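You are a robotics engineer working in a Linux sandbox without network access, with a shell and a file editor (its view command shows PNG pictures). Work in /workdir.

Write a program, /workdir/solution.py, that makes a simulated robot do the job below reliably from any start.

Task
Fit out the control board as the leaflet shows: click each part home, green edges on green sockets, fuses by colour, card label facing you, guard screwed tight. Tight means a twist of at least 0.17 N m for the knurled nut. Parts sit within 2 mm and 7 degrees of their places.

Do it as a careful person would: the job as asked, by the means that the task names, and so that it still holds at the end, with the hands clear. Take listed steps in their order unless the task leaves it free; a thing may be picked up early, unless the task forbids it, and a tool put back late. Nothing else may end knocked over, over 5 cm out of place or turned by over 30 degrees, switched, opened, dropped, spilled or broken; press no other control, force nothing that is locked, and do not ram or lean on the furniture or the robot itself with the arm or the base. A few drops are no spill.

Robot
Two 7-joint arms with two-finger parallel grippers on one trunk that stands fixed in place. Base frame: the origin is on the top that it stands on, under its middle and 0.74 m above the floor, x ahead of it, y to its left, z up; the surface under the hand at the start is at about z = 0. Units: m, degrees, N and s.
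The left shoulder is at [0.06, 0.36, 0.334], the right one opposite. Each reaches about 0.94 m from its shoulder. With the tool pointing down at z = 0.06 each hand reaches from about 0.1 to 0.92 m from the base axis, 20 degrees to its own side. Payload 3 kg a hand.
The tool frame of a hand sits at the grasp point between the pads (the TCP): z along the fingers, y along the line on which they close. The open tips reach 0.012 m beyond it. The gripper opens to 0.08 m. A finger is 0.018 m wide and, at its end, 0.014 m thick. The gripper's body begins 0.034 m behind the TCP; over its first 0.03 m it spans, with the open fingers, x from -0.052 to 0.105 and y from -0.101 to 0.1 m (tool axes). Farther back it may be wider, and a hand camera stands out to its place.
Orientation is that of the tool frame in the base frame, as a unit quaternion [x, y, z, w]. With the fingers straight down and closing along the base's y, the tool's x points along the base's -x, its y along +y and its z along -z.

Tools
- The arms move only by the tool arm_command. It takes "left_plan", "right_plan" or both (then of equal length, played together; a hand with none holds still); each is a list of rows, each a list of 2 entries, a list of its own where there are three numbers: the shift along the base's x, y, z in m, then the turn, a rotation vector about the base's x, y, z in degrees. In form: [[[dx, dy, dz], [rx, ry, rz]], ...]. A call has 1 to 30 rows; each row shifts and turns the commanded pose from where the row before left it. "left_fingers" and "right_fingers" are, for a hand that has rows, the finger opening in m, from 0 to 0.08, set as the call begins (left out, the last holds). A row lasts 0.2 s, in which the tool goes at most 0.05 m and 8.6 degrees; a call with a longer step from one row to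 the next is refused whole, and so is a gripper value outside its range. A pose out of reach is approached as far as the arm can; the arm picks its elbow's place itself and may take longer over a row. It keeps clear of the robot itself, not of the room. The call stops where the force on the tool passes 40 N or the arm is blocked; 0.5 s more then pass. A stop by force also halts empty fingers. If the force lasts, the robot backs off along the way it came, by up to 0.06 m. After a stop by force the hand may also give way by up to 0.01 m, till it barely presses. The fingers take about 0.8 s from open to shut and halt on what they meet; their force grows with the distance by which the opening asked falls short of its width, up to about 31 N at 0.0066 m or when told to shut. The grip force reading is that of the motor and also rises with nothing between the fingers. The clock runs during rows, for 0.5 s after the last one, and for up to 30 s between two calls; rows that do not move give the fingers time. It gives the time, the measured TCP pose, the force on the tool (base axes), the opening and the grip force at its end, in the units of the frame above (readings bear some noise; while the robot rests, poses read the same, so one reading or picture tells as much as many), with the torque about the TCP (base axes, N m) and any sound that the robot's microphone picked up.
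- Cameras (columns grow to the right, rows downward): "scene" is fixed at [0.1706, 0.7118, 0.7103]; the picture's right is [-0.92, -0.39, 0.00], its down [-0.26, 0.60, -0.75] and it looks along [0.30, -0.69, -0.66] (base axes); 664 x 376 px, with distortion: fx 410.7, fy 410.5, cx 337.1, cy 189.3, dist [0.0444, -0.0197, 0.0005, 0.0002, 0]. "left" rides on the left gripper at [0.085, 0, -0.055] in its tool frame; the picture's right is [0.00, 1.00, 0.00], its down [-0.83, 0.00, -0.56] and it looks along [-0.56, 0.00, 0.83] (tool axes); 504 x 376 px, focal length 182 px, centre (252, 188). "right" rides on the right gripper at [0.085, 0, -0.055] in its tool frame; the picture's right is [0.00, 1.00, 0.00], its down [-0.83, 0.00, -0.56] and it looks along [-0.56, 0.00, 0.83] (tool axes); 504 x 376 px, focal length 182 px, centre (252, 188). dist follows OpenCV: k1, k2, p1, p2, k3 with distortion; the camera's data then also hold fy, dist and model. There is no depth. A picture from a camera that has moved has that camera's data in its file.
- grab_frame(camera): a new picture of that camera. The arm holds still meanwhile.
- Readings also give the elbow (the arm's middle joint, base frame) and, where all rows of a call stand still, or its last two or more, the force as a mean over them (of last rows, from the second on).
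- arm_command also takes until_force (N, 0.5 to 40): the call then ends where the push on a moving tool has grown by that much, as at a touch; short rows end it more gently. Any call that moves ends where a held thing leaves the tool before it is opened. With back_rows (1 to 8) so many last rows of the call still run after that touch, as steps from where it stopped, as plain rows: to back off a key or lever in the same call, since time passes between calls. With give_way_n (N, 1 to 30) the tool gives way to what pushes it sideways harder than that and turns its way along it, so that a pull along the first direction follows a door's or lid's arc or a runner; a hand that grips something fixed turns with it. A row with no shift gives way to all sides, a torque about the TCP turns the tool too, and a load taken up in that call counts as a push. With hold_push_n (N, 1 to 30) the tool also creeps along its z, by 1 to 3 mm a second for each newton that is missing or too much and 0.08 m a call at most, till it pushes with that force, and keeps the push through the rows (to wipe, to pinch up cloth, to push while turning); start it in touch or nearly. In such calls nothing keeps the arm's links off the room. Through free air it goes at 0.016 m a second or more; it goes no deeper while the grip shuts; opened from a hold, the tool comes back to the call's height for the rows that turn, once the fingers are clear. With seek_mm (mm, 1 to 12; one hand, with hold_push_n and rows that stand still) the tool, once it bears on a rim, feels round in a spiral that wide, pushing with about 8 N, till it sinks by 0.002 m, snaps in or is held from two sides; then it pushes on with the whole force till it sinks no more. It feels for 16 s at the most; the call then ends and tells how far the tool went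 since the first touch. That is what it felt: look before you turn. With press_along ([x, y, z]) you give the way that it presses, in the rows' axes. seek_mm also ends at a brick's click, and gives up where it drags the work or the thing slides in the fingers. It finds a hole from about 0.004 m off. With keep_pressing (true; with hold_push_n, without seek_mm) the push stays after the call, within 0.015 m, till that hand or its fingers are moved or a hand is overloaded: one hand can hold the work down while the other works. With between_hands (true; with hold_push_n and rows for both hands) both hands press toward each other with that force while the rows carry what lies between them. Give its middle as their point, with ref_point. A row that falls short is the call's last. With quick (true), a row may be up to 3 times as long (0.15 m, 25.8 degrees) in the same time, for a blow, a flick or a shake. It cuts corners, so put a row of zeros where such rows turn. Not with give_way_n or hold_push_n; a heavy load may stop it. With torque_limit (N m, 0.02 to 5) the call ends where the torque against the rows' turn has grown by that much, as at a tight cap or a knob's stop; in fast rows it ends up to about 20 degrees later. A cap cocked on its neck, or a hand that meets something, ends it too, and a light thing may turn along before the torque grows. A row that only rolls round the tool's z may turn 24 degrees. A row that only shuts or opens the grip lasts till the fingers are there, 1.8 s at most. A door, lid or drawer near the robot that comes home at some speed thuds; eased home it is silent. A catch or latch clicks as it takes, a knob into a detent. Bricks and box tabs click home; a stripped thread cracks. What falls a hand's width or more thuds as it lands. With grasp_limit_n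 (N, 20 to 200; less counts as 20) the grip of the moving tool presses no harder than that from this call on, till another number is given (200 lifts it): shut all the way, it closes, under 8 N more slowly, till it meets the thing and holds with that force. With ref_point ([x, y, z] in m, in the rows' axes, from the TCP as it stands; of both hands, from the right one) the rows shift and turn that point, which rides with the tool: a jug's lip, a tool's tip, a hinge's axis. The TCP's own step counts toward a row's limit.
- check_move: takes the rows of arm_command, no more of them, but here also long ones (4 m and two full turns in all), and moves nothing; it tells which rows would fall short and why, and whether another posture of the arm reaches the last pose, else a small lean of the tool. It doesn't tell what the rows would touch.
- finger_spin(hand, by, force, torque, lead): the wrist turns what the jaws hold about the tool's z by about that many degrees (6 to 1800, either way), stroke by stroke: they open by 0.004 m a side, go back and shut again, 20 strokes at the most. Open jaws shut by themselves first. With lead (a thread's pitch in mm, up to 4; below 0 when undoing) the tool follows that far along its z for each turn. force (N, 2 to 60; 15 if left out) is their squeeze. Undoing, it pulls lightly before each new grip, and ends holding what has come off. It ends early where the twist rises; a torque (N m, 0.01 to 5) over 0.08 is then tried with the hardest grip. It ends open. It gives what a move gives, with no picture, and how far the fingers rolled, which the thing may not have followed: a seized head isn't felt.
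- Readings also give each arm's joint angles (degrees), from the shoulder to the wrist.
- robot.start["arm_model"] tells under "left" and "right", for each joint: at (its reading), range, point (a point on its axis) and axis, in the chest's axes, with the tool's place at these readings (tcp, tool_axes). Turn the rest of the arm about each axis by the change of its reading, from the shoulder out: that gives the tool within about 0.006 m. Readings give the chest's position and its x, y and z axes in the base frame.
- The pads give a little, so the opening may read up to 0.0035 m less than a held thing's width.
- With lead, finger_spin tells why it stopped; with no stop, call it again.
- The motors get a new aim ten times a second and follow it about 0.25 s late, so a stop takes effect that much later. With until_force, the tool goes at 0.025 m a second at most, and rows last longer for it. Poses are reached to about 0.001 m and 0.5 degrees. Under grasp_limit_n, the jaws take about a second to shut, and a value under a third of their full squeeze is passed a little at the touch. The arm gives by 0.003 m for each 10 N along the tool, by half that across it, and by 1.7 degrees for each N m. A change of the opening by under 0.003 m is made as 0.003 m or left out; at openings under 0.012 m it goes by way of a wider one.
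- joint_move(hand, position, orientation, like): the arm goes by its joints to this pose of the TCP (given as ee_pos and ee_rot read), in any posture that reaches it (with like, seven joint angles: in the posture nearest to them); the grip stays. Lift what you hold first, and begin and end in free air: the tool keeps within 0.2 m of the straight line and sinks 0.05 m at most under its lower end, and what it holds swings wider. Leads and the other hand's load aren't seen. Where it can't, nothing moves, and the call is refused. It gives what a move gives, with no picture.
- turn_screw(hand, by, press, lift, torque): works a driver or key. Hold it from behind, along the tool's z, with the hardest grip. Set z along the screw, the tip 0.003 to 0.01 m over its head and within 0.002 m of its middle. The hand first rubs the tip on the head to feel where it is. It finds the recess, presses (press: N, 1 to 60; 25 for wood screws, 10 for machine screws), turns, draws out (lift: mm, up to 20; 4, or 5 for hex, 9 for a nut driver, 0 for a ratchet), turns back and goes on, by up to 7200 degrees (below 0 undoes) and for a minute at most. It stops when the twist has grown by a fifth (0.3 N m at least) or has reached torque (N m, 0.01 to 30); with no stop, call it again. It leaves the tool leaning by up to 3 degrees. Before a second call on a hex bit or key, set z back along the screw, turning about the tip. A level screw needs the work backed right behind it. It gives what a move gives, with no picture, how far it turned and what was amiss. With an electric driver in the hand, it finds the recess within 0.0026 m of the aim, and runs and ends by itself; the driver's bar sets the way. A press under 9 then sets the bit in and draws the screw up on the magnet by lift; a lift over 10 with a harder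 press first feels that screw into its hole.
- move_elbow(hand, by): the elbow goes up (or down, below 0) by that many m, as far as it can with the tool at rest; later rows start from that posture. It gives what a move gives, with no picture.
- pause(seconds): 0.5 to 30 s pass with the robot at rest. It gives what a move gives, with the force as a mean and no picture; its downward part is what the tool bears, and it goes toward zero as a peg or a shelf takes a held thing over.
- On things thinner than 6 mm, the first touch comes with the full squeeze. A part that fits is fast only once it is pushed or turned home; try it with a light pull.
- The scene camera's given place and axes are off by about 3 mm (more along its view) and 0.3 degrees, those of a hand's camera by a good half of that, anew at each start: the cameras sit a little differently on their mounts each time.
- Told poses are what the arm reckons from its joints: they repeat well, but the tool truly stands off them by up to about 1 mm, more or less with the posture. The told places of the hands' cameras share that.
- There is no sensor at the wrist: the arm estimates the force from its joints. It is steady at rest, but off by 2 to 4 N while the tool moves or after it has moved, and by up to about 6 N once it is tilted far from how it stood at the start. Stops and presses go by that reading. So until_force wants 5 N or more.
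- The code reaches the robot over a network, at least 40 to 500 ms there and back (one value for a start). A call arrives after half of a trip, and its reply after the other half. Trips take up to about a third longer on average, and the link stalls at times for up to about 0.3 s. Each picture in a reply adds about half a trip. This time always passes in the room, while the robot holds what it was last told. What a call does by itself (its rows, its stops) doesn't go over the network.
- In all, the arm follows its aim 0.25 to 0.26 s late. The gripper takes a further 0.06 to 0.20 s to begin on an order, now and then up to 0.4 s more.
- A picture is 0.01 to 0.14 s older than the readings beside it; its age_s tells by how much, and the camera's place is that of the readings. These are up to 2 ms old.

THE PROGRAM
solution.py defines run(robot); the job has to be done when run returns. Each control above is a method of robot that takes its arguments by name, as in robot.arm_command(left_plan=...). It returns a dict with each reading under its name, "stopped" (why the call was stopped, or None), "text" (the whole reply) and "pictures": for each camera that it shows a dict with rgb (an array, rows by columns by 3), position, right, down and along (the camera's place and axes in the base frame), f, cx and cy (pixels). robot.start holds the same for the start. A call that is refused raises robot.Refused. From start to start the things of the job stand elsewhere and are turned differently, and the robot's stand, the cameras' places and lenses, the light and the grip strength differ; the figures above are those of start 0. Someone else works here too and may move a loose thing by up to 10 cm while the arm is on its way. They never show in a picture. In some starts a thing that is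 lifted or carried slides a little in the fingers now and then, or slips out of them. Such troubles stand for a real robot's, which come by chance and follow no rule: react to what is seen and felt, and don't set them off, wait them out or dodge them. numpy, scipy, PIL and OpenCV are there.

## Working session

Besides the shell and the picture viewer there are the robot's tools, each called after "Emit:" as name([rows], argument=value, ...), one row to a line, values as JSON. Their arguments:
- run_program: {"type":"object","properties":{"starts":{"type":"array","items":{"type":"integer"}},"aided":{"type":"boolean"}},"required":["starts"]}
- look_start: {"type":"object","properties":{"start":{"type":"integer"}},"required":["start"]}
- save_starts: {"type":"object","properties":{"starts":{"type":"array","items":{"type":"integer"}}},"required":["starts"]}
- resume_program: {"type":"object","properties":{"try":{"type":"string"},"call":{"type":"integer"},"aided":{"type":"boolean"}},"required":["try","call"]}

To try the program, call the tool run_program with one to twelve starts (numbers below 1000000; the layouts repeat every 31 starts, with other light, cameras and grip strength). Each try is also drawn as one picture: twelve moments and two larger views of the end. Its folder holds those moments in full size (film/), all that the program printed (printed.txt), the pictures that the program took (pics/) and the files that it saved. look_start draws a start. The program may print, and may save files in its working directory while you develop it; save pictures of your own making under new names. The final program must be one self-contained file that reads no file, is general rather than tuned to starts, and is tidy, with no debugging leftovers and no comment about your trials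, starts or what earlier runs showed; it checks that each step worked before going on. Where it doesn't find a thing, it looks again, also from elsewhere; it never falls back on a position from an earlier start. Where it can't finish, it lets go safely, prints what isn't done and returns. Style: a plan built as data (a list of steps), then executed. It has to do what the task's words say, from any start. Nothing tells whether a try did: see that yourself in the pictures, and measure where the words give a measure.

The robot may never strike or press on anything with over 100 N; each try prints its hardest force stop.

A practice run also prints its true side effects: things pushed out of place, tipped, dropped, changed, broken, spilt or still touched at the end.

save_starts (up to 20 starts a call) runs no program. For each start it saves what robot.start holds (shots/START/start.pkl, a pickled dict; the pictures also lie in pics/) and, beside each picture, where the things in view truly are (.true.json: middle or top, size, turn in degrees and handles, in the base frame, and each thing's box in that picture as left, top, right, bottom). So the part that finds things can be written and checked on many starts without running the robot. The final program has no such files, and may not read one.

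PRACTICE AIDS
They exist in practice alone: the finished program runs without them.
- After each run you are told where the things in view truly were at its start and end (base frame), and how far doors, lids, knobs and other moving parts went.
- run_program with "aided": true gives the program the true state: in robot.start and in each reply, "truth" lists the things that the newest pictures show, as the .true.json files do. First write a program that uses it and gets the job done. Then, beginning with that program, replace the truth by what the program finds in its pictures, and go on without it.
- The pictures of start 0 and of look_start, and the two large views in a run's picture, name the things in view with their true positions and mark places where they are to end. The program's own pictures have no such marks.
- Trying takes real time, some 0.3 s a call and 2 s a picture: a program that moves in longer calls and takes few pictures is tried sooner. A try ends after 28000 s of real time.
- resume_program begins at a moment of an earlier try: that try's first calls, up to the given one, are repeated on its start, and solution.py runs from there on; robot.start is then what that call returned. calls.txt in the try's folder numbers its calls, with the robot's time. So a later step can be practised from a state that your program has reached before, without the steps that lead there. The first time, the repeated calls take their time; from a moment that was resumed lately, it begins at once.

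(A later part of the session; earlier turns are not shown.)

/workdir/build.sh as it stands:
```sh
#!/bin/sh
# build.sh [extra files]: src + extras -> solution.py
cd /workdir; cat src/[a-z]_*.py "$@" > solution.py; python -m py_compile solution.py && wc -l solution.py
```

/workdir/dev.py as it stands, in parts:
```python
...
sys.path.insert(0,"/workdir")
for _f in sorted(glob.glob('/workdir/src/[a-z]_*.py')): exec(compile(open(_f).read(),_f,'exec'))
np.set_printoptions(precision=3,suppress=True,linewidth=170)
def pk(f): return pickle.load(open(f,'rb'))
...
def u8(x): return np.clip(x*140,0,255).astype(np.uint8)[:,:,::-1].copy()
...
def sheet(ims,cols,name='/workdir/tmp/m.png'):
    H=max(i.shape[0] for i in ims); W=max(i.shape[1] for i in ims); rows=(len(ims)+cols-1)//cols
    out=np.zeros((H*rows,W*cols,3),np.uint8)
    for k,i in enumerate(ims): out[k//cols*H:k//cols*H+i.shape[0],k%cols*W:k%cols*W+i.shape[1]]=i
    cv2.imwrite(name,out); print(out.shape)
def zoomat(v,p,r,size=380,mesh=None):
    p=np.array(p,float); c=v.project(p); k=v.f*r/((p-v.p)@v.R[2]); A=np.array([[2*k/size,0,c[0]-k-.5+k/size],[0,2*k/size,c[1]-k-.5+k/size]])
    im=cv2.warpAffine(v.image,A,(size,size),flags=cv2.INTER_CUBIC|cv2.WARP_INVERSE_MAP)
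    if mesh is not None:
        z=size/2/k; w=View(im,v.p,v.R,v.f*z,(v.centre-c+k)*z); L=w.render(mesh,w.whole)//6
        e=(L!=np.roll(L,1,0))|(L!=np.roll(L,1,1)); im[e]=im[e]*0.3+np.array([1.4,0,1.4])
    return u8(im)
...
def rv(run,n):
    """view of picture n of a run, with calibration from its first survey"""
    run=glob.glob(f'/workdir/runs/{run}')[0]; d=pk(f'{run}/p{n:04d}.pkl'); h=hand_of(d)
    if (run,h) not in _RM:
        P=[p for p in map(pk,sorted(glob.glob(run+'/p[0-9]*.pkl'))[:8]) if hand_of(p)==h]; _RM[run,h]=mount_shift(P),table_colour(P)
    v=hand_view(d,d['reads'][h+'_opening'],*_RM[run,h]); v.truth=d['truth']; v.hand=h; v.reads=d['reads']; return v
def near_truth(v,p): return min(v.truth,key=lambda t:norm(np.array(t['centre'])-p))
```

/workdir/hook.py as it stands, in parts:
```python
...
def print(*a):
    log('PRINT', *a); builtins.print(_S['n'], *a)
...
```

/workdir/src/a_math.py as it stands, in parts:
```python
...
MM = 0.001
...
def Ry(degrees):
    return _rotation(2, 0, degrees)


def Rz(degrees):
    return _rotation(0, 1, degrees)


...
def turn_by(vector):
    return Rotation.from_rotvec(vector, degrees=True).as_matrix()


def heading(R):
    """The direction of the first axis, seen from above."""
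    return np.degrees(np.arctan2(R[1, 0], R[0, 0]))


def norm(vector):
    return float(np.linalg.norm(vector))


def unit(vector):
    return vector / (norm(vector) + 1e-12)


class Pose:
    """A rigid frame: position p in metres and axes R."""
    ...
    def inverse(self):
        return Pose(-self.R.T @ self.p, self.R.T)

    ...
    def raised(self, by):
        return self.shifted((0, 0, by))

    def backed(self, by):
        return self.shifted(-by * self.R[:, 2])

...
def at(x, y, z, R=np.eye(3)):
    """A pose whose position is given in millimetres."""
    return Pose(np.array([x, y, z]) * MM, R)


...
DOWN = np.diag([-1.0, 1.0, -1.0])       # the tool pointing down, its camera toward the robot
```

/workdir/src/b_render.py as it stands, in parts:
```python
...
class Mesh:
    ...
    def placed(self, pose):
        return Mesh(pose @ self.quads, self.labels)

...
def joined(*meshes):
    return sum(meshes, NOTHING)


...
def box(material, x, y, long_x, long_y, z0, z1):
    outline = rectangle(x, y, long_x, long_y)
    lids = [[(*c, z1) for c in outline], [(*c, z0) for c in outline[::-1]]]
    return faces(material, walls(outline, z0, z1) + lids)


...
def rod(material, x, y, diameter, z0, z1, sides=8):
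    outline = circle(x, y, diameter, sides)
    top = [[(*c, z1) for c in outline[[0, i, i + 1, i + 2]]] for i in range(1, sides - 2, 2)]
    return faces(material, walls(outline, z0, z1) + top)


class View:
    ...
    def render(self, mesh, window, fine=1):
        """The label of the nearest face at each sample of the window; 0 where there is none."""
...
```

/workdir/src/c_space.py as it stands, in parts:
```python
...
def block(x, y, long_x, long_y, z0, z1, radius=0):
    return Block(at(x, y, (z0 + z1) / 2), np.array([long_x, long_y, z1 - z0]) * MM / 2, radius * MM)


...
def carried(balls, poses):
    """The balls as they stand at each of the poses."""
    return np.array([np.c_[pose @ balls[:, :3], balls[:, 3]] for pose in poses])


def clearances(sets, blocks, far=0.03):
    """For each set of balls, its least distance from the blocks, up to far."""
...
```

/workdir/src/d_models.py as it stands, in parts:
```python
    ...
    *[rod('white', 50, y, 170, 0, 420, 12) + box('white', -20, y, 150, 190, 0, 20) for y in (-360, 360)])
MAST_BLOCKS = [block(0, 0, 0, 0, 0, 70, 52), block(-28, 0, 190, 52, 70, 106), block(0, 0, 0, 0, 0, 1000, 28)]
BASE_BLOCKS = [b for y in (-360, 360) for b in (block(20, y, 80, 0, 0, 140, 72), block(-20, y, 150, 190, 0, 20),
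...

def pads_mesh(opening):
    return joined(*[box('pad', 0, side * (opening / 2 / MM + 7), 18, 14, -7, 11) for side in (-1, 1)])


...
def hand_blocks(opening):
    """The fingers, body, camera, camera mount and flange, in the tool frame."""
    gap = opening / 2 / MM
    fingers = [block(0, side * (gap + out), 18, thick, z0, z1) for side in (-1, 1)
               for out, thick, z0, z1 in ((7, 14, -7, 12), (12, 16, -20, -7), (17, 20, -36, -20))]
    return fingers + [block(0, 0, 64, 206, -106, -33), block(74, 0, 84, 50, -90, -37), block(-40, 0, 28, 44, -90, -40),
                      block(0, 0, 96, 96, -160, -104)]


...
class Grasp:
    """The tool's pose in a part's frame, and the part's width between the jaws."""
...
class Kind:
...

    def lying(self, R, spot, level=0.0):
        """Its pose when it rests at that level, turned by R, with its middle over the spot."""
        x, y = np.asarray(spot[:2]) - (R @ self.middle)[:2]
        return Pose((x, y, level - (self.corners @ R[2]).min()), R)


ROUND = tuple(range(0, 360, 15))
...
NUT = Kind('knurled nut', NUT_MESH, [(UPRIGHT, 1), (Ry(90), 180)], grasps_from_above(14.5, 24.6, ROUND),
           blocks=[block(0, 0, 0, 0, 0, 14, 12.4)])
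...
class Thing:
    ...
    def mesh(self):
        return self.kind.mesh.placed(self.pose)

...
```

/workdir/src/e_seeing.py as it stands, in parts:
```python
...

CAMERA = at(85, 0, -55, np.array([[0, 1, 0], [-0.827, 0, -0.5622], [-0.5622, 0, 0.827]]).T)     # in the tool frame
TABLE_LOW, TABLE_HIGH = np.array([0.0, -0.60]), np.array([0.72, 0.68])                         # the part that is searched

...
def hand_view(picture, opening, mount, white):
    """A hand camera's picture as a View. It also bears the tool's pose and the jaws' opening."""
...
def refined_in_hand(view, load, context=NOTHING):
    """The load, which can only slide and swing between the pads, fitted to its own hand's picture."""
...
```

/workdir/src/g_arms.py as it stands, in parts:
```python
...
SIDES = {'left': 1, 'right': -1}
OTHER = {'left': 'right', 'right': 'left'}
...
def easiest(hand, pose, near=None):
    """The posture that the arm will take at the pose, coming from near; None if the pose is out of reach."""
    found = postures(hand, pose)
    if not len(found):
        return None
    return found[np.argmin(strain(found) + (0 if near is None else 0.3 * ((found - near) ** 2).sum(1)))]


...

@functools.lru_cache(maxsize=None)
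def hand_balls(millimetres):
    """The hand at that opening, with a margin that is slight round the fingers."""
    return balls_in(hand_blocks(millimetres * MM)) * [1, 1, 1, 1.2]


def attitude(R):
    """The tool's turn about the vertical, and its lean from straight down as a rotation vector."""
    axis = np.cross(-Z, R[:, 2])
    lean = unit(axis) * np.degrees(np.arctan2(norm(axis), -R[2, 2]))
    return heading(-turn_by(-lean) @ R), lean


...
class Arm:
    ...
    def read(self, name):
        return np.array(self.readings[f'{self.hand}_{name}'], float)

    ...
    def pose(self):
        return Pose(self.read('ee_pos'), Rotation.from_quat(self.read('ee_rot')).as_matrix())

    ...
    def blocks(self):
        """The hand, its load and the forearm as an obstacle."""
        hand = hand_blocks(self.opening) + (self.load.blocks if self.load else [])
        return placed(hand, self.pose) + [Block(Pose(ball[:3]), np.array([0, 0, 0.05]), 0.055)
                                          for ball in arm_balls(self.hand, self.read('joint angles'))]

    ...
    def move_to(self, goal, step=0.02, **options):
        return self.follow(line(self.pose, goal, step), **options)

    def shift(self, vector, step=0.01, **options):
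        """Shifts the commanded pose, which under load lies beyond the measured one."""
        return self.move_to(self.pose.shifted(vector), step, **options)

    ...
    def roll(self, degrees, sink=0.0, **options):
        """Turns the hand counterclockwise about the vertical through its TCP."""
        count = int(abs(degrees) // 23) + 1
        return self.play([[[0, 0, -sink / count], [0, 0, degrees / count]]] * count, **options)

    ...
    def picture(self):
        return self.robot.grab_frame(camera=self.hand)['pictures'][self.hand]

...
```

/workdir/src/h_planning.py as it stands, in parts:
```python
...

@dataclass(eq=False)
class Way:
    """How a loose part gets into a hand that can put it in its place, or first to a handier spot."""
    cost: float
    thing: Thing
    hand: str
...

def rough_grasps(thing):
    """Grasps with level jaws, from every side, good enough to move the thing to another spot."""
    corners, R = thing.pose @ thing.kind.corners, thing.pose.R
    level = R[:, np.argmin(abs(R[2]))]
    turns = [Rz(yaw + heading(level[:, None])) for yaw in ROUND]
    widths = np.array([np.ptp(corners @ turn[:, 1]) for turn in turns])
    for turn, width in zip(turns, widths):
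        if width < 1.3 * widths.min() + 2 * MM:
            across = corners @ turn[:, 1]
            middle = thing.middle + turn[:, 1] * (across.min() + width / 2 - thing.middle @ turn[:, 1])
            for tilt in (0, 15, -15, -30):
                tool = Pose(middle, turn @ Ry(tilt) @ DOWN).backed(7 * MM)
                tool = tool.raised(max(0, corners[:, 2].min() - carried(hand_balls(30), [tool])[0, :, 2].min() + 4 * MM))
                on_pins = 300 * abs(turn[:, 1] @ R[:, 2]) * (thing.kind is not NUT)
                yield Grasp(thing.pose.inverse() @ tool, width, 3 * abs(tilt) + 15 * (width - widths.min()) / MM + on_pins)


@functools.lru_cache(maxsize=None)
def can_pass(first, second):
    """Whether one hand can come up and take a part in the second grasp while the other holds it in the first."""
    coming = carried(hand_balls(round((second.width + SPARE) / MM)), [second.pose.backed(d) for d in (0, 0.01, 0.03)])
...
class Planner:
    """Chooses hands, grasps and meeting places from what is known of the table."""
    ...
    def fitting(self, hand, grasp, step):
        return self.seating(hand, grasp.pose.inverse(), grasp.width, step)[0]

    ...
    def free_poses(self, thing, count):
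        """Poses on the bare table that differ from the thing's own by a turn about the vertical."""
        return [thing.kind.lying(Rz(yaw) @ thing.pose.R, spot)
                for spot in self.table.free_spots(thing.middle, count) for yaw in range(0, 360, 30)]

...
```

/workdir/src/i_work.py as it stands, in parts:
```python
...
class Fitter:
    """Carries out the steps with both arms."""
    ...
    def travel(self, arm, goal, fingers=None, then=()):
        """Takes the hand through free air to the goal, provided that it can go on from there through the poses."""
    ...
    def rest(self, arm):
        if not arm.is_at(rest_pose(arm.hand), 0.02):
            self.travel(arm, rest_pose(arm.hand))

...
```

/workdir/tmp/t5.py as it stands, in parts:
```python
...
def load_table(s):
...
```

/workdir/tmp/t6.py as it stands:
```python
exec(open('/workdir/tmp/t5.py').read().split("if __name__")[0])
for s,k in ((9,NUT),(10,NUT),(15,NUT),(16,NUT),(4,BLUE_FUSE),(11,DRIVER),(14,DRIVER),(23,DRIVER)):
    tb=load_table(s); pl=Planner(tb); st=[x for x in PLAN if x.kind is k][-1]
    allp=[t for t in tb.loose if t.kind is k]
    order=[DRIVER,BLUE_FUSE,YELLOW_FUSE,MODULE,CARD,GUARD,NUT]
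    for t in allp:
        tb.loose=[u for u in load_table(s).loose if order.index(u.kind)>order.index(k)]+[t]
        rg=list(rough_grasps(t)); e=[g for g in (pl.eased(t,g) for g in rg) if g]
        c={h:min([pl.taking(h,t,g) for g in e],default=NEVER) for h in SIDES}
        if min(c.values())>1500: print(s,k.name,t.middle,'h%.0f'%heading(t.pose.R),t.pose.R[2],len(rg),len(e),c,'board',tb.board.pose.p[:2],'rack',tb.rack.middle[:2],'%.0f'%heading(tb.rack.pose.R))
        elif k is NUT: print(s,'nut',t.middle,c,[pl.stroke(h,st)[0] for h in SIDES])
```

View /workdir/tmp/m.png

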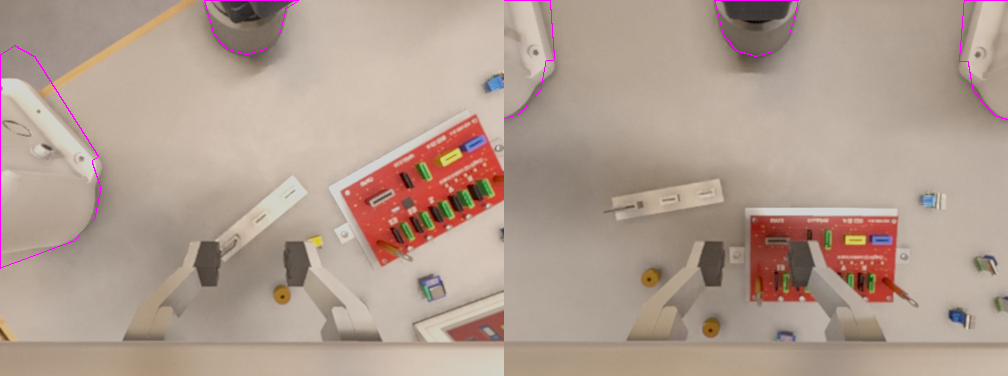

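```bash
cd /workdir && cat > tmp/probe.py <<'EOF'


def run(robot):
    import pickle, re
    f = Fitter(robot); out = []
    for arm in f.arms.values():
        arm.shift((-0.03, 0, max(0.34 - arm.pose.p[2], 0)), 0.03)
    L, R = f.arms['left'], f.arms['right']
    f.rest(L); f.table.clutter = []
    for k, (p, Rr) in enumerate((((0.17, -0.10, 0.10), Rz(-35) @ Ry(45) @ DOWN), ((0.2, 0.0, 0.10), Ry(55) @ DOWN))):
        f.travel(R, Pose(p, Rr), 0.036); pickle.dump(R.picture(), open(f'mast{k}.pkl', 'wb'))
    f.travel(R, Pose((0.3, -0.14, 0.2), Rz(90) @ DOWN), 0.036)
    f.travel(L, Pose((0.3, 0.06, 0.2), Rz(90) @ Ry(50) @ DOWN), 0.036)
    for k, (p, Rr) in enumerate((((0.3, -0.14, 0.16), Rz(0) @ DOWN), ((0.3, -0.14, 0.16), Rz(-30) @ DOWN))):
        R.move_to(Pose(p, Rr)); d = L.picture(); d['R'] = (R.pose.p, R.pose.R); pickle.dump(d, open(f'mast{k + 2}.pkl', 'wb'))
EOF
./build.sh tmp/probe.py
```

```text
1837 solution.py
```

Emit:
run_program(starts=[0])

```text
start 0: the program ran to its end; ended at 32 s after 18 calls; force stops 0; side effects: none; picture: runs/024_start0/film.png
truly, at the start (base frame, m): driver guard middle [0.534, -0.148, 0.005], turned 5.0 degrees; stepper driver middle [0.401, 0.289, 0.008], turned -91.0 degrees; stepper driver middle [0.383, 0.353, 0.008], turned 113.0 degrees; stepper driver middle [0.43, 0.171, 0.008], turned 175.0 degrees; stepper driver middle [0.236, 0.237, 0.008], turned -89.0 degrees; stepper driver middle [0.323, 0.319, 0.008], turned 119.0 degrees; fuse middle [0.355, -0.09, 0.002], turned -111.0 degrees; fuse middle [0.307, -0.068, 0.002], turned -103.0 degrees; wireless module middle [0.442, 0.042, 0.007], turned 81.0 degrees; knurled nut middle [0.344, -0.144, 0.007], turned -158.0 degrees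; knurled nut middle [0.417, -0.061, 0.007], turned 137.0 degrees; leaflet middle [0.607, 0.19, 0.133], turned -99.0 degrees; slot rack middle [0.237, -0.12, 0.009], turned -80.0 degrees
truly, at the end (base frame, m): driver guard middle [0.534, -0.148, 0.005], turned 5.0 degrees; stepper driver middle [0.401, 0.289, 0.008], turned -91.0 degrees; stepper driver middle [0.383, 0.353, 0.008], turned 113.0 degrees; stepper driver middle [0.43, 0.171, 0.008], turned 175.0 degrees; stepper driver middle [0.236, 0.237, 0.008], turned -89.0 degrees; stepper driver middle [0.323, 0.319, 0.008], turned 119.0 degrees; fuse middle [0.355, -0.09, 0.002], turned -111.0 degrees; fuse middle [0.307, -0.068, 0.002], turned -103.0 degrees; wireless module middle [0.442, 0.042, 0.007], turned 81.0 degrees; memory card middle [0.246, -0.169, 0.021], turned -80.0 degrees; knurled nut middle [0.344, -0.144, 0.007], turned -158.0 degrees; knurled nut middle [0.417, -0.061, 0.007], turned 137.0 degrees; slot rack middle [0.237, -0.12, 0.009], turned -80.0 degrees; leaflet middle [0.607, 0.19, 0.133], turned -99.0 degrees
```

```bash
cd /workdir && cat > tmp/p2.py <<'EOF'
exec(open('/workdir/dev.py').read())
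def bm(bs): return joined(*[(rod('red',0,0,2*b.radius/MM,-b.half[2]/MM,b.half[2]/MM,12) if b.radius else box('red',0,0,2*b.half[0]/MM,2*b.half[1]/MM,-b.half[2]/MM,b.half[2]/MM)).placed(b.pose) for b in bs])
ims=[]
for k in range(4):
    d=pk(f'runs/024_start0/mast{k}.pkl'); v=hand_view(d,.036,np.zeros(3),np.full(3,128.)); v.image=v.image**.5
    ims.append(zoomat(v,(0,0,.08),.13,500,bm(MAST_BLOCKS)) if k<2 else zoomat(v,Pose(*d['R'])@np.array([.02,0,-.05]),.13,500,bm(hand_blocks(.036)).placed(Pose(*d['R']))))
sheet(ims,2)
EOF
python tmp/p2.py
```

```text
(1000, 1000, 3)
```

View /workdir/tmp/m.png

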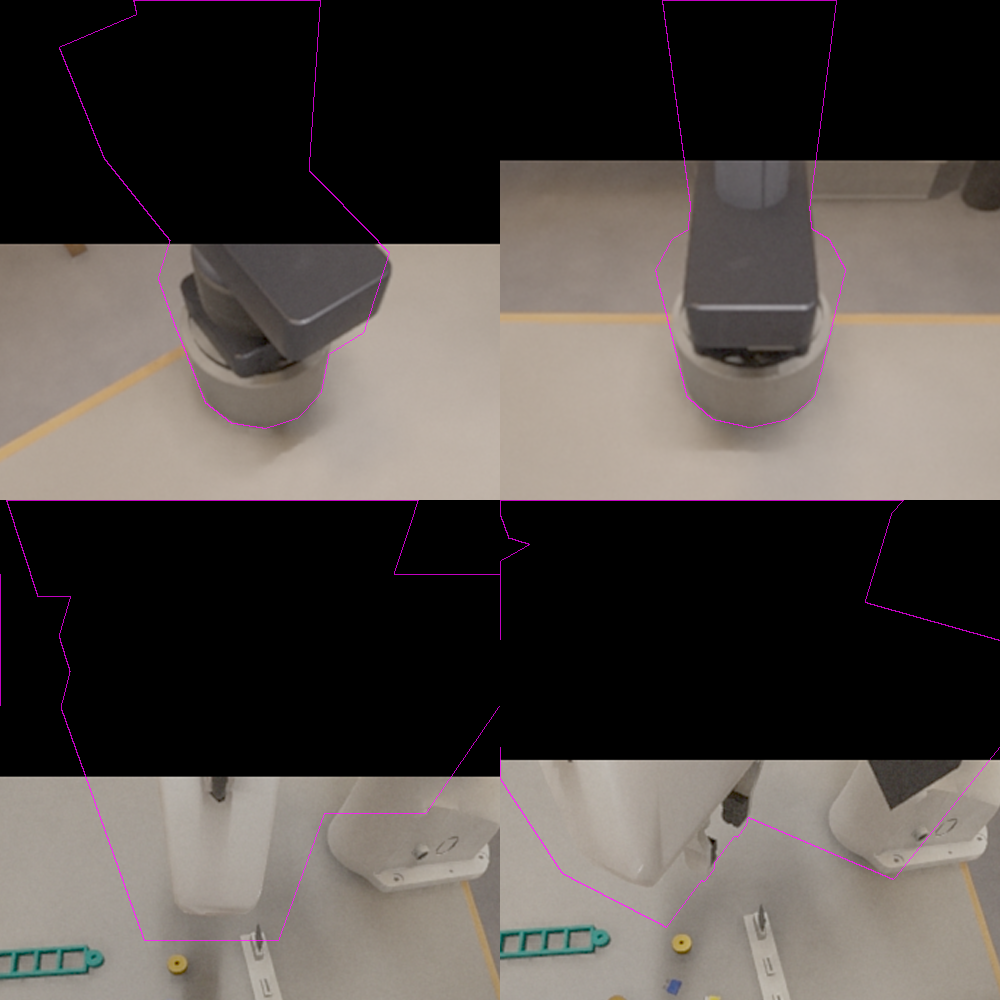

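```bash
cd /workdir && cat > sub.py <<'EOF'
def sub(f,a,b,n=1):
    f='/workdir/src/'+f+'.py' if '.' not in f else f
    s=open(f).read(); assert s.count(a)>=1,(f,a); open(f,'w').write(s.replace(a,b) if n==0 else s.replace(a,b,n))
def between(f,a,b,new):
    f='/workdir/src/'+f+'.py' if '.' not in f else f
    s=open(f).read(); i=s.index(a); j=s.index(b,i) if b else len(s); open(f,'w').write(s[:i]+new+s[j:])
EOF
python - <<'EOF'
from sub import *
sub('d_models',"MAST_BLOCKS = [block(0, 0, 0, 0, 0, 70, 52), block(-28, 0, 190, 52, 70, 106), block(0, 0, 0, 0, 0, 1000, 28)]",
 "MAST_BLOCKS = [block(0, 0, 0, 0, 0, 60, 51), block(-28, 0, 186, 48, 60, 104), block(0, 0, 0, 0, 0, 1000, 27)]")
sub('d_models','''    def lying(self, R, spot''','''    def settled(self, R):
        """The attitude in which it comes to rest from R."""
        up = max((rest[2] for rest, _ in self.rests), key=lambda up: up @ R[2])
        return R @ turn_by(np.degrees(np.arccos(min(up @ R[2], 1))) * unit(np.cross(up, R[2]))) if up @ R[2] > 0.85 else R

    def lying(self, R, spot''')
between('h_planning','def rough_grasps','@functools.lru_cache','''def rough_grasps(thing):
    """Grasps with level jaws, from every side and leaning either way, good enough to move the thing to another spot."""
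    corners, R = thing.pose @ thing.kind.corners, thing.pose.R
    level = R[:, np.argmin(abs(R[2]))]
    turns = [Rz(yaw + heading(level[:, None])) for yaw in ROUND]
    widths = np.array([np.ptp(corners @ turn[:, 1]) for turn in turns])
    leans = [(tilt, 0) for tilt in (0, 15, 30, 48, -15, -20)] + [(48, 3 if thing.kind is NUT else 7)]
    for (turn, width), (tilt, short) in itertools.product(zip(turns, widths), leans):
        if width < 1.3 * widths.min() + 2 * MM:
            across = corners @ turn[:, 1]
            middle = thing.middle + turn @ (short * MM, across.min() + width / 2 - thing.middle @ turn[:, 1], 0)
            tool = Pose(middle, turn @ Ry(tilt) @ DOWN).backed(7 * MM)
            hand = carried(hand_balls(30), [tool])[0]
            tool = tool.raised(max(0, corners[:, 2].min() - (hand[:, 2] - hand[:, 3]).min()))
            on_pins = 300 * abs(turn[:, 1] @ R[:, 2]) * (thing.kind is not NUT)
            cost = 3 * abs(tilt) + 20 * short + 15 * (width - widths.min()) / MM + on_pins
            yield Grasp(thing.pose.inverse() @ tool, width, cost)


''')
sub('h_planning','''        """Poses on the bare table that differ from the thing's own by a turn about the vertical."""
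        return [thing.kind.lying(Rz(yaw) @ thing.pose.R, spot)''','''        """Poses on the bare table in which the thing lies the same way up as it does now."""
        return [thing.kind.lying(Rz(yaw) @ thing.kind.settled(thing.pose.R), spot)''')
sub('d_models',"block(-40, 0, 28, 44, -90, -40)","block(-39, 0, 26, 44, -90, -44)")
EOF
export OMP_NUM_THREADS=1; python tmp/t6.py | grep -v " nut \[.*\] {"; (python tmp/t5.py 4 9 10 11 > tmp/o1.txt &  python tmp/t5.py 14 15 16 23 > tmp/o2.txt; wait); cat tmp/o1.txt tmp/o2.txt
```

```text
16 knurled nut [ 0.067 -0.041  0.007] h-10 [0. 0. 1.] 168 0 {'left': inf, 'right': inf} board [0.294 0.04 ] rack [ 0.178 -0.221] 64
4: drL>157 drR~394 drL>82 drR~400 drL>73 drR~627 drL>79 drR~661 drL>77 fuL~993 fuL>275 fuL~306 fuL>122 moR~350 moR71 caL256 guR73 nuR225 nuR407 t46
9: drL>61 drR>202 drL>532 drL>681 drR~417 drL>62 fuL>152 fuR>181 moR68 caL205 guL27 nuL166 nuL~681 nuR138 t8
10: drR>80 drL>88 drR>223 drR>278 drR~738 drL>60 fuL>146 fuL~331 fuL>116 moL673 caL76 guL28 nuR126 nuR~427 nuR118 t14
11: drR>102 drR>286 drR~302 drR>84 drL~614 drL>93 drL~1312 drR>116 fuR~530 fuL>122 fuL>114 moL632 caR788 guL30 nuL177 nuR196 t15
14: drR>146 drR>222 drL~391 drL>71 drL~425 drL>70 drL~1155 drL>100 fuL>186 fuL~310 fuL>119 moL205 caL89 guR121 nuR125 nuR265 t20
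15: drL>136 drR>177 drL>420 drR~500 drL>66 drL~398 drL>72 fuL~400 fuL>130 fuL>155 moR208 caL255 guL19 nuL123 nuR~425 nuL124 t13
16: drR>174 drL>359 drR>388 drL~534 drL>68 drL~712 drR>113 fuL>133 fuL~367 fuL>124 moR77 caR847 guL29 nuL~420 nuL118 [left nut NONE] t15
23: drL>93 drR>98 drR~432 drL>70 drR~525 drL>73 drR~539 drL>75 fuL>186 fuL>183 moR~355 moR74 caL214 guR22 nuR129 nuR155 t18
```

```bash
cd /workdir && export OMP_NUM_THREADS=1; cat > tmp/t7.py <<'EOF'
exec(open('/workdir/tmp/t5.py').read().split("if __name__")[0])
tb=load_table(16); t=min(tb.loose,key=lambda t:norm(t.middle)); pl=Planner(tb); tb.loose=[t]
r=[]
for g in rough_grasps(t):
    tool=t.pose@g.pose; B=carried(hand_balls(37),[tool]); y,l=attitude(tool.R)
    r.append((clearances(B,tb.blocks(t))[0],y,norm(l),g.cost,tool.p*1e3,[round(clearances(B,[b])[0]*1e3) for b in MAST_BLOCKS],[easiest(h,tool) is not None for h in SIDES]))
for x in sorted(r,key=lambda x:-x[0])[:10]: print('%.4f %.0f %.0f %.0f'%x[:4],*x[4:])
EOF
python tmp/t7.py
```

```text
-0.0049 -55 48 207 [ 71.927 -47.264  14.025] [15, -5, 9] [True, True]
-0.0054 -70 48 204 [ 70.023 -48.245  14.025] [7, -5, 10] [True, True]
-0.0056 -85 48 204 [ 67.931 -48.699  14.025] [1, -6, 14] [True, False]
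-0.0059 -85 48 144 [ 67.682 -45.71   14.025] [-1, -6, 12] [True, False]
-0.0059 -70 48 144 [ 69.009 -45.421  14.025] [5, -6, 8] [True, True]
-0.0062 -55 48 147 [ 70.216 -44.799  14.025] [12, -6, 7] [True, True]
-0.0070 -40 48 204 [ 73.511 -45.824  14.025] [21, -7, 11] [True, True]
-0.0078 110 20 60 [ 68.06  -42.779  14.119] [-4, -8, 16] [True, True]
-0.0078 125 15 48 [ 68.283 -42.014  13.962] [2, -8, 11] [True, True]
-0.0078 125 20 63 [ 68.616 -42.492  14.119] [7, -8, 17] [True, True]
```

```bash
cd /workdir && export OMP_NUM_THREADS=1; python - <<'EOF'
from sub import *
sub('d_models',"MAST_BLOCKS = [block(0, 0, 0, 0, 0, 60, 51), block(-28, 0, 186, 48, 60, 104), block(0, 0, 0, 0, 0, 1000, 27)]",
 "MAST_BLOCKS = [block(0, 0, 0, 0, 0, 84, 50), block(-28, 0, 186, 48, 84, 104), block(0, 0, 0, 0, 0, 1000, 27)]")
sub('d_models',"""    return fingers + [block(0, 0, 64, 206, -106, -33), block(74, 0, 84, 50, -90, -37), block(-39, 0, 26, 44, -90, -44),
                      block(0, 0, 96, 96, -160, -104)]""","""    return fingers + [block(0, 0, 48, 204, -66, -33), block(0, 0, 62, 204, -106, -62), block(70, 0, 92, 50, -90, -37),
                      block(-37, 0, 30, 44, -90, -44), block(0, 0, 96, 96, -160, -104)]""")
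EOF
python tmp/t7.py | head -4; python -c "
exec(open('dev.py').read()); print(len(hand_balls(30)))"
```

```text
-0.0058 -55 48 207 [ 71.927 -47.264  14.025] [12, -6, 9] [True, True]
-0.0063 -70 48 204 [ 70.023 -48.245  14.025] [8, -6, 10] [True, True]
-0.0065 -85 48 204 [ 67.931 -48.699  14.025] [2, -7, 14] [True, False]
-0.0067 -55 48 147 [ 70.216 -44.799  14.025] [10, -7, 7] [True, True]
750
```

```bash
cd /workdir && export OMP_NUM_THREADS=1; python - <<'EOF'
from sub import *
between('d_models',"    return fingers + [block(0, 0, 48","\n\n\n@dataclass(eq=False)\nclass Grasp","""    body = [block(0, 0, 48, 204, -66, -33), block(0, 0, 62, 204, -106, -62), block(0, 0, 96, 96, -160, -104)]
    return fingers + body + placed([block(0, 0, 48, 48, -28, 2)], CAMERA) + [block(55, 0, 70, 46, -95, -58), block(-37, 0, 30, 44, -90, -44)]""")
cam="CAMERA = at(85, 0, -55, np.array([[0, 1, 0], [-0.827, 0, -0.5622], [-0.5622, 0, 0.827]]).T)     # in the tool frame\n"
sub('e_seeing',cam,'')
sub('d_models','def pads_mesh(',cam+'\n\ndef pads_mesh(')
EOF
python tmp/t7.py | head -3; cat > tmp/p3.py <<'EOF'
exec(open('/workdir/dev.py').read())
def bm(bs): return joined(*[box('red',0,0,2*b.half[0]/MM,2*b.half[1]/MM,-b.half[2]/MM,b.half[2]/MM).placed(b.pose) for b in bs])
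import re
ims=[]
for run in ('021_start26','021_start2'):
  L=open(f'runs/{run}/log.txt').read().split('\n')
  ns=[int(L[i+1].split()[0]) for i,l in enumerate(L) if 'look_at_offer ' in l and '=' not in l]
  for n in ns[:1]+ns[4:6]:
    v=rv(run,n); o=OTHER[v.hand]; P=Pose(v.reads[o+'_ee_pos'],Rotation.from_quat(v.reads[o+'_ee_rot']).as_matrix())
    v.image=v.image**.7; im=u8(v.image); Lb=v.render(bm(hand_blocks(v.reads[o+'_opening'])).placed(P),v.whole); e=(Lb!=np.roll(Lb,1,0))|(Lb!=np.roll(Lb,1,1)); im[e]=(255,0,255); ims.append(im)
sheet(ims,3)
EOF
python tmp/p3.py
```

```text
0.0084 -70 48 204 [ 70.023 -48.245  14.025] [8, 8, 15] [True, True]
0.0081 -40 48 204 [ 73.511 -45.824  14.025] [22, 8, 19] [True, True]
0.0080 -55 48 207 [ 71.927 -47.264  14.025] [16, 8, 16] [True, True]
(752, 1512, 3)
```

View /workdir/tmp/m.png

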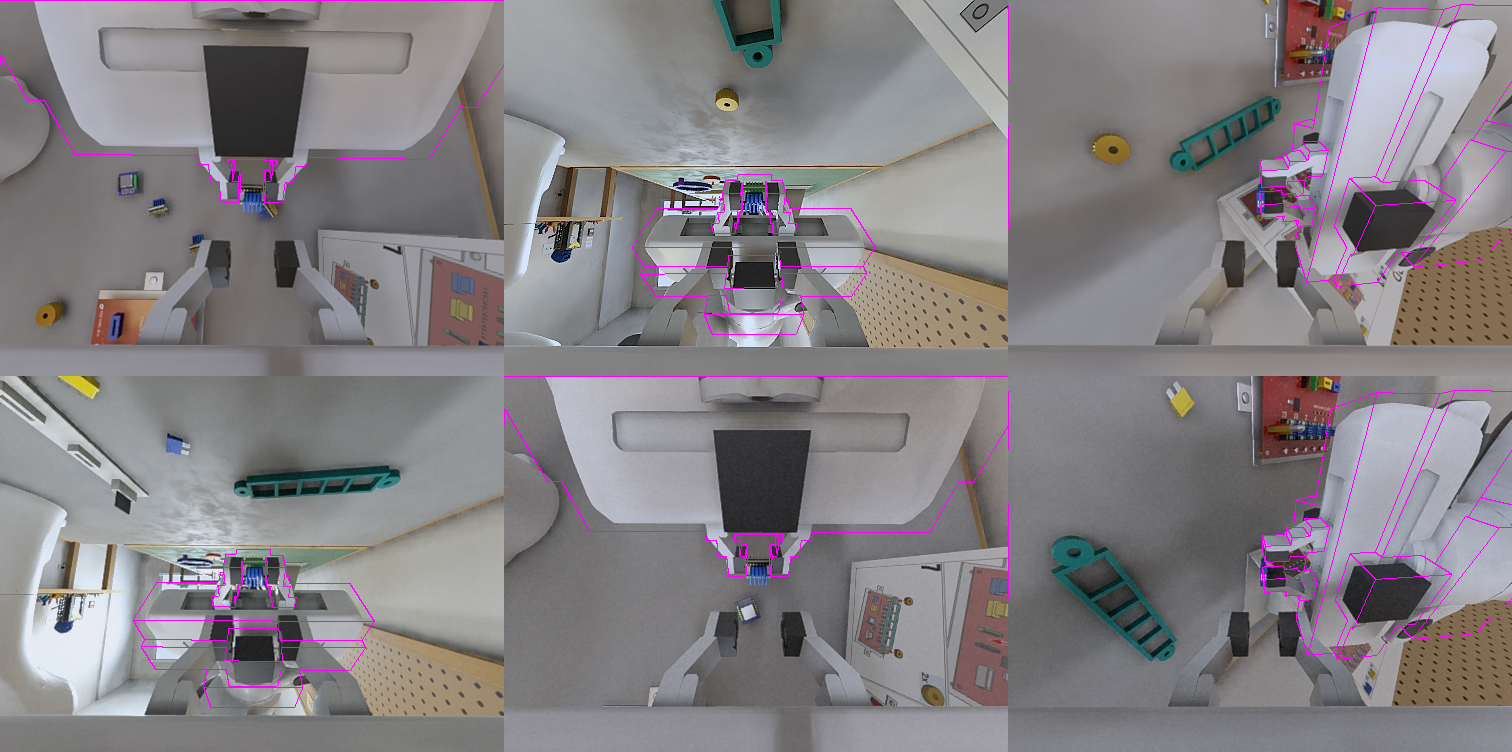

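```bash
cd /workdir && export OMP_NUM_THREADS=1; python - <<'EOF'
from sub import *
sub('d_models',"block(-37, 0, 30, 44, -90, -44)","block(-37, 0, 30, 44, -90, -41)")
EOF
python tmp/t7.py | head -1; cat > tmp/t8.py <<'EOF'
exec(open('/workdir/dev.py').read())
ims=[]
for run,ns in (('021_start2',(882,935,986)),('021_start26',(653,730))):
  for n in ns:
    import os
    n=[m for m in range(n-2,n+3) if os.path.exists(f'runs/{run}/p{m:04d}.pkl')][0]
    v=rv(run,n); g=NUT.fitting[0]; f=refined_in_hand(v,Thing(NUT,g.pose.inverse())); t=near_truth(v,v.tool.p)
    print(run,n,(f.pose.p-g.pose.inverse().p)*1e3,f.share,v.tool.R.T@(v.tool@f.middle-t['centre'])*1e3,v.opening)
    ims.append(zoomat(v,v.tool@f.middle,.03,300,f.mesh.placed(v.tool)+pads_mesh(v.opening).placed(v.tool)))
sheet(ims,5)
EOF
python tmp/t8.py; ./build.sh hook.py
```

```text
0.0084 -70 48 204 [ 70.023 -48.245  14.025] [8, 8, 15] [True, True]
1903 solution.pyTraceback (most recent call last):
  File "/workdir/tmp/t8.py", line 6, in <module>
    n=[m for m in range(n-2,n+3) if os.path.exists(f'runs/{run}/p{m:04d}.pkl')][0]
      ~~~~~~~~~~~~~~~~~~~~~~~~~~~~~~~~~~~~~~~~~~~~~~~~~~~~~~~~~~~~~~~~~~~~~~~~~^^^
IndexError: list index out of range
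```

View /workdir/tmp/m.png

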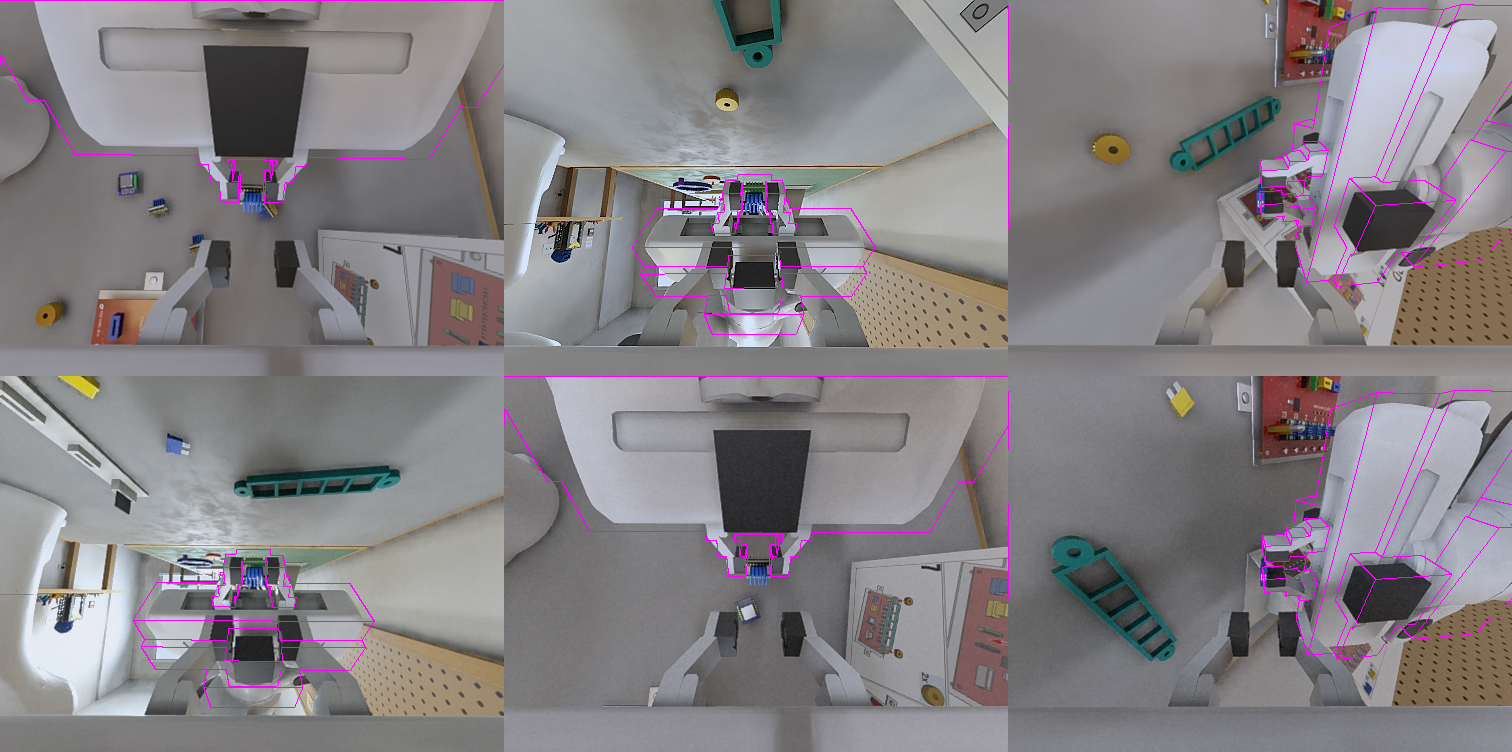

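```bash
cd /workdir && export OMP_NUM_THREADS=1; sed -i 's/range(n-2,n+3)/range(n,n+6)/' tmp/t8.py; python tmp/t8.py
```

```text
021_start2 885 [-1.01  -0.076 -0.899] 0.46726418 [ 0.259  0.546 -1.388] 0.0244
021_start2 938 [ 0.383 -0.053 -1.524] 0.39388528 [-0.459 -0.139 -0.053] 0.024
021_start2 989 [ 0.771 -0.074 -1.124] 0.36308727 [-0.069  0.93  -1.245] 0.0244
021_start26 656 [ 0.121 -0.082 -0.17 ] 0.35767892 [ 1.053  0.436 -0.49 ] 0.0241
021_start26 734 [-0.149  0.146 -0.189] 0.7934824 [-0.225  1.101 -0.966] 0.0237
(300, 1500, 3)
```

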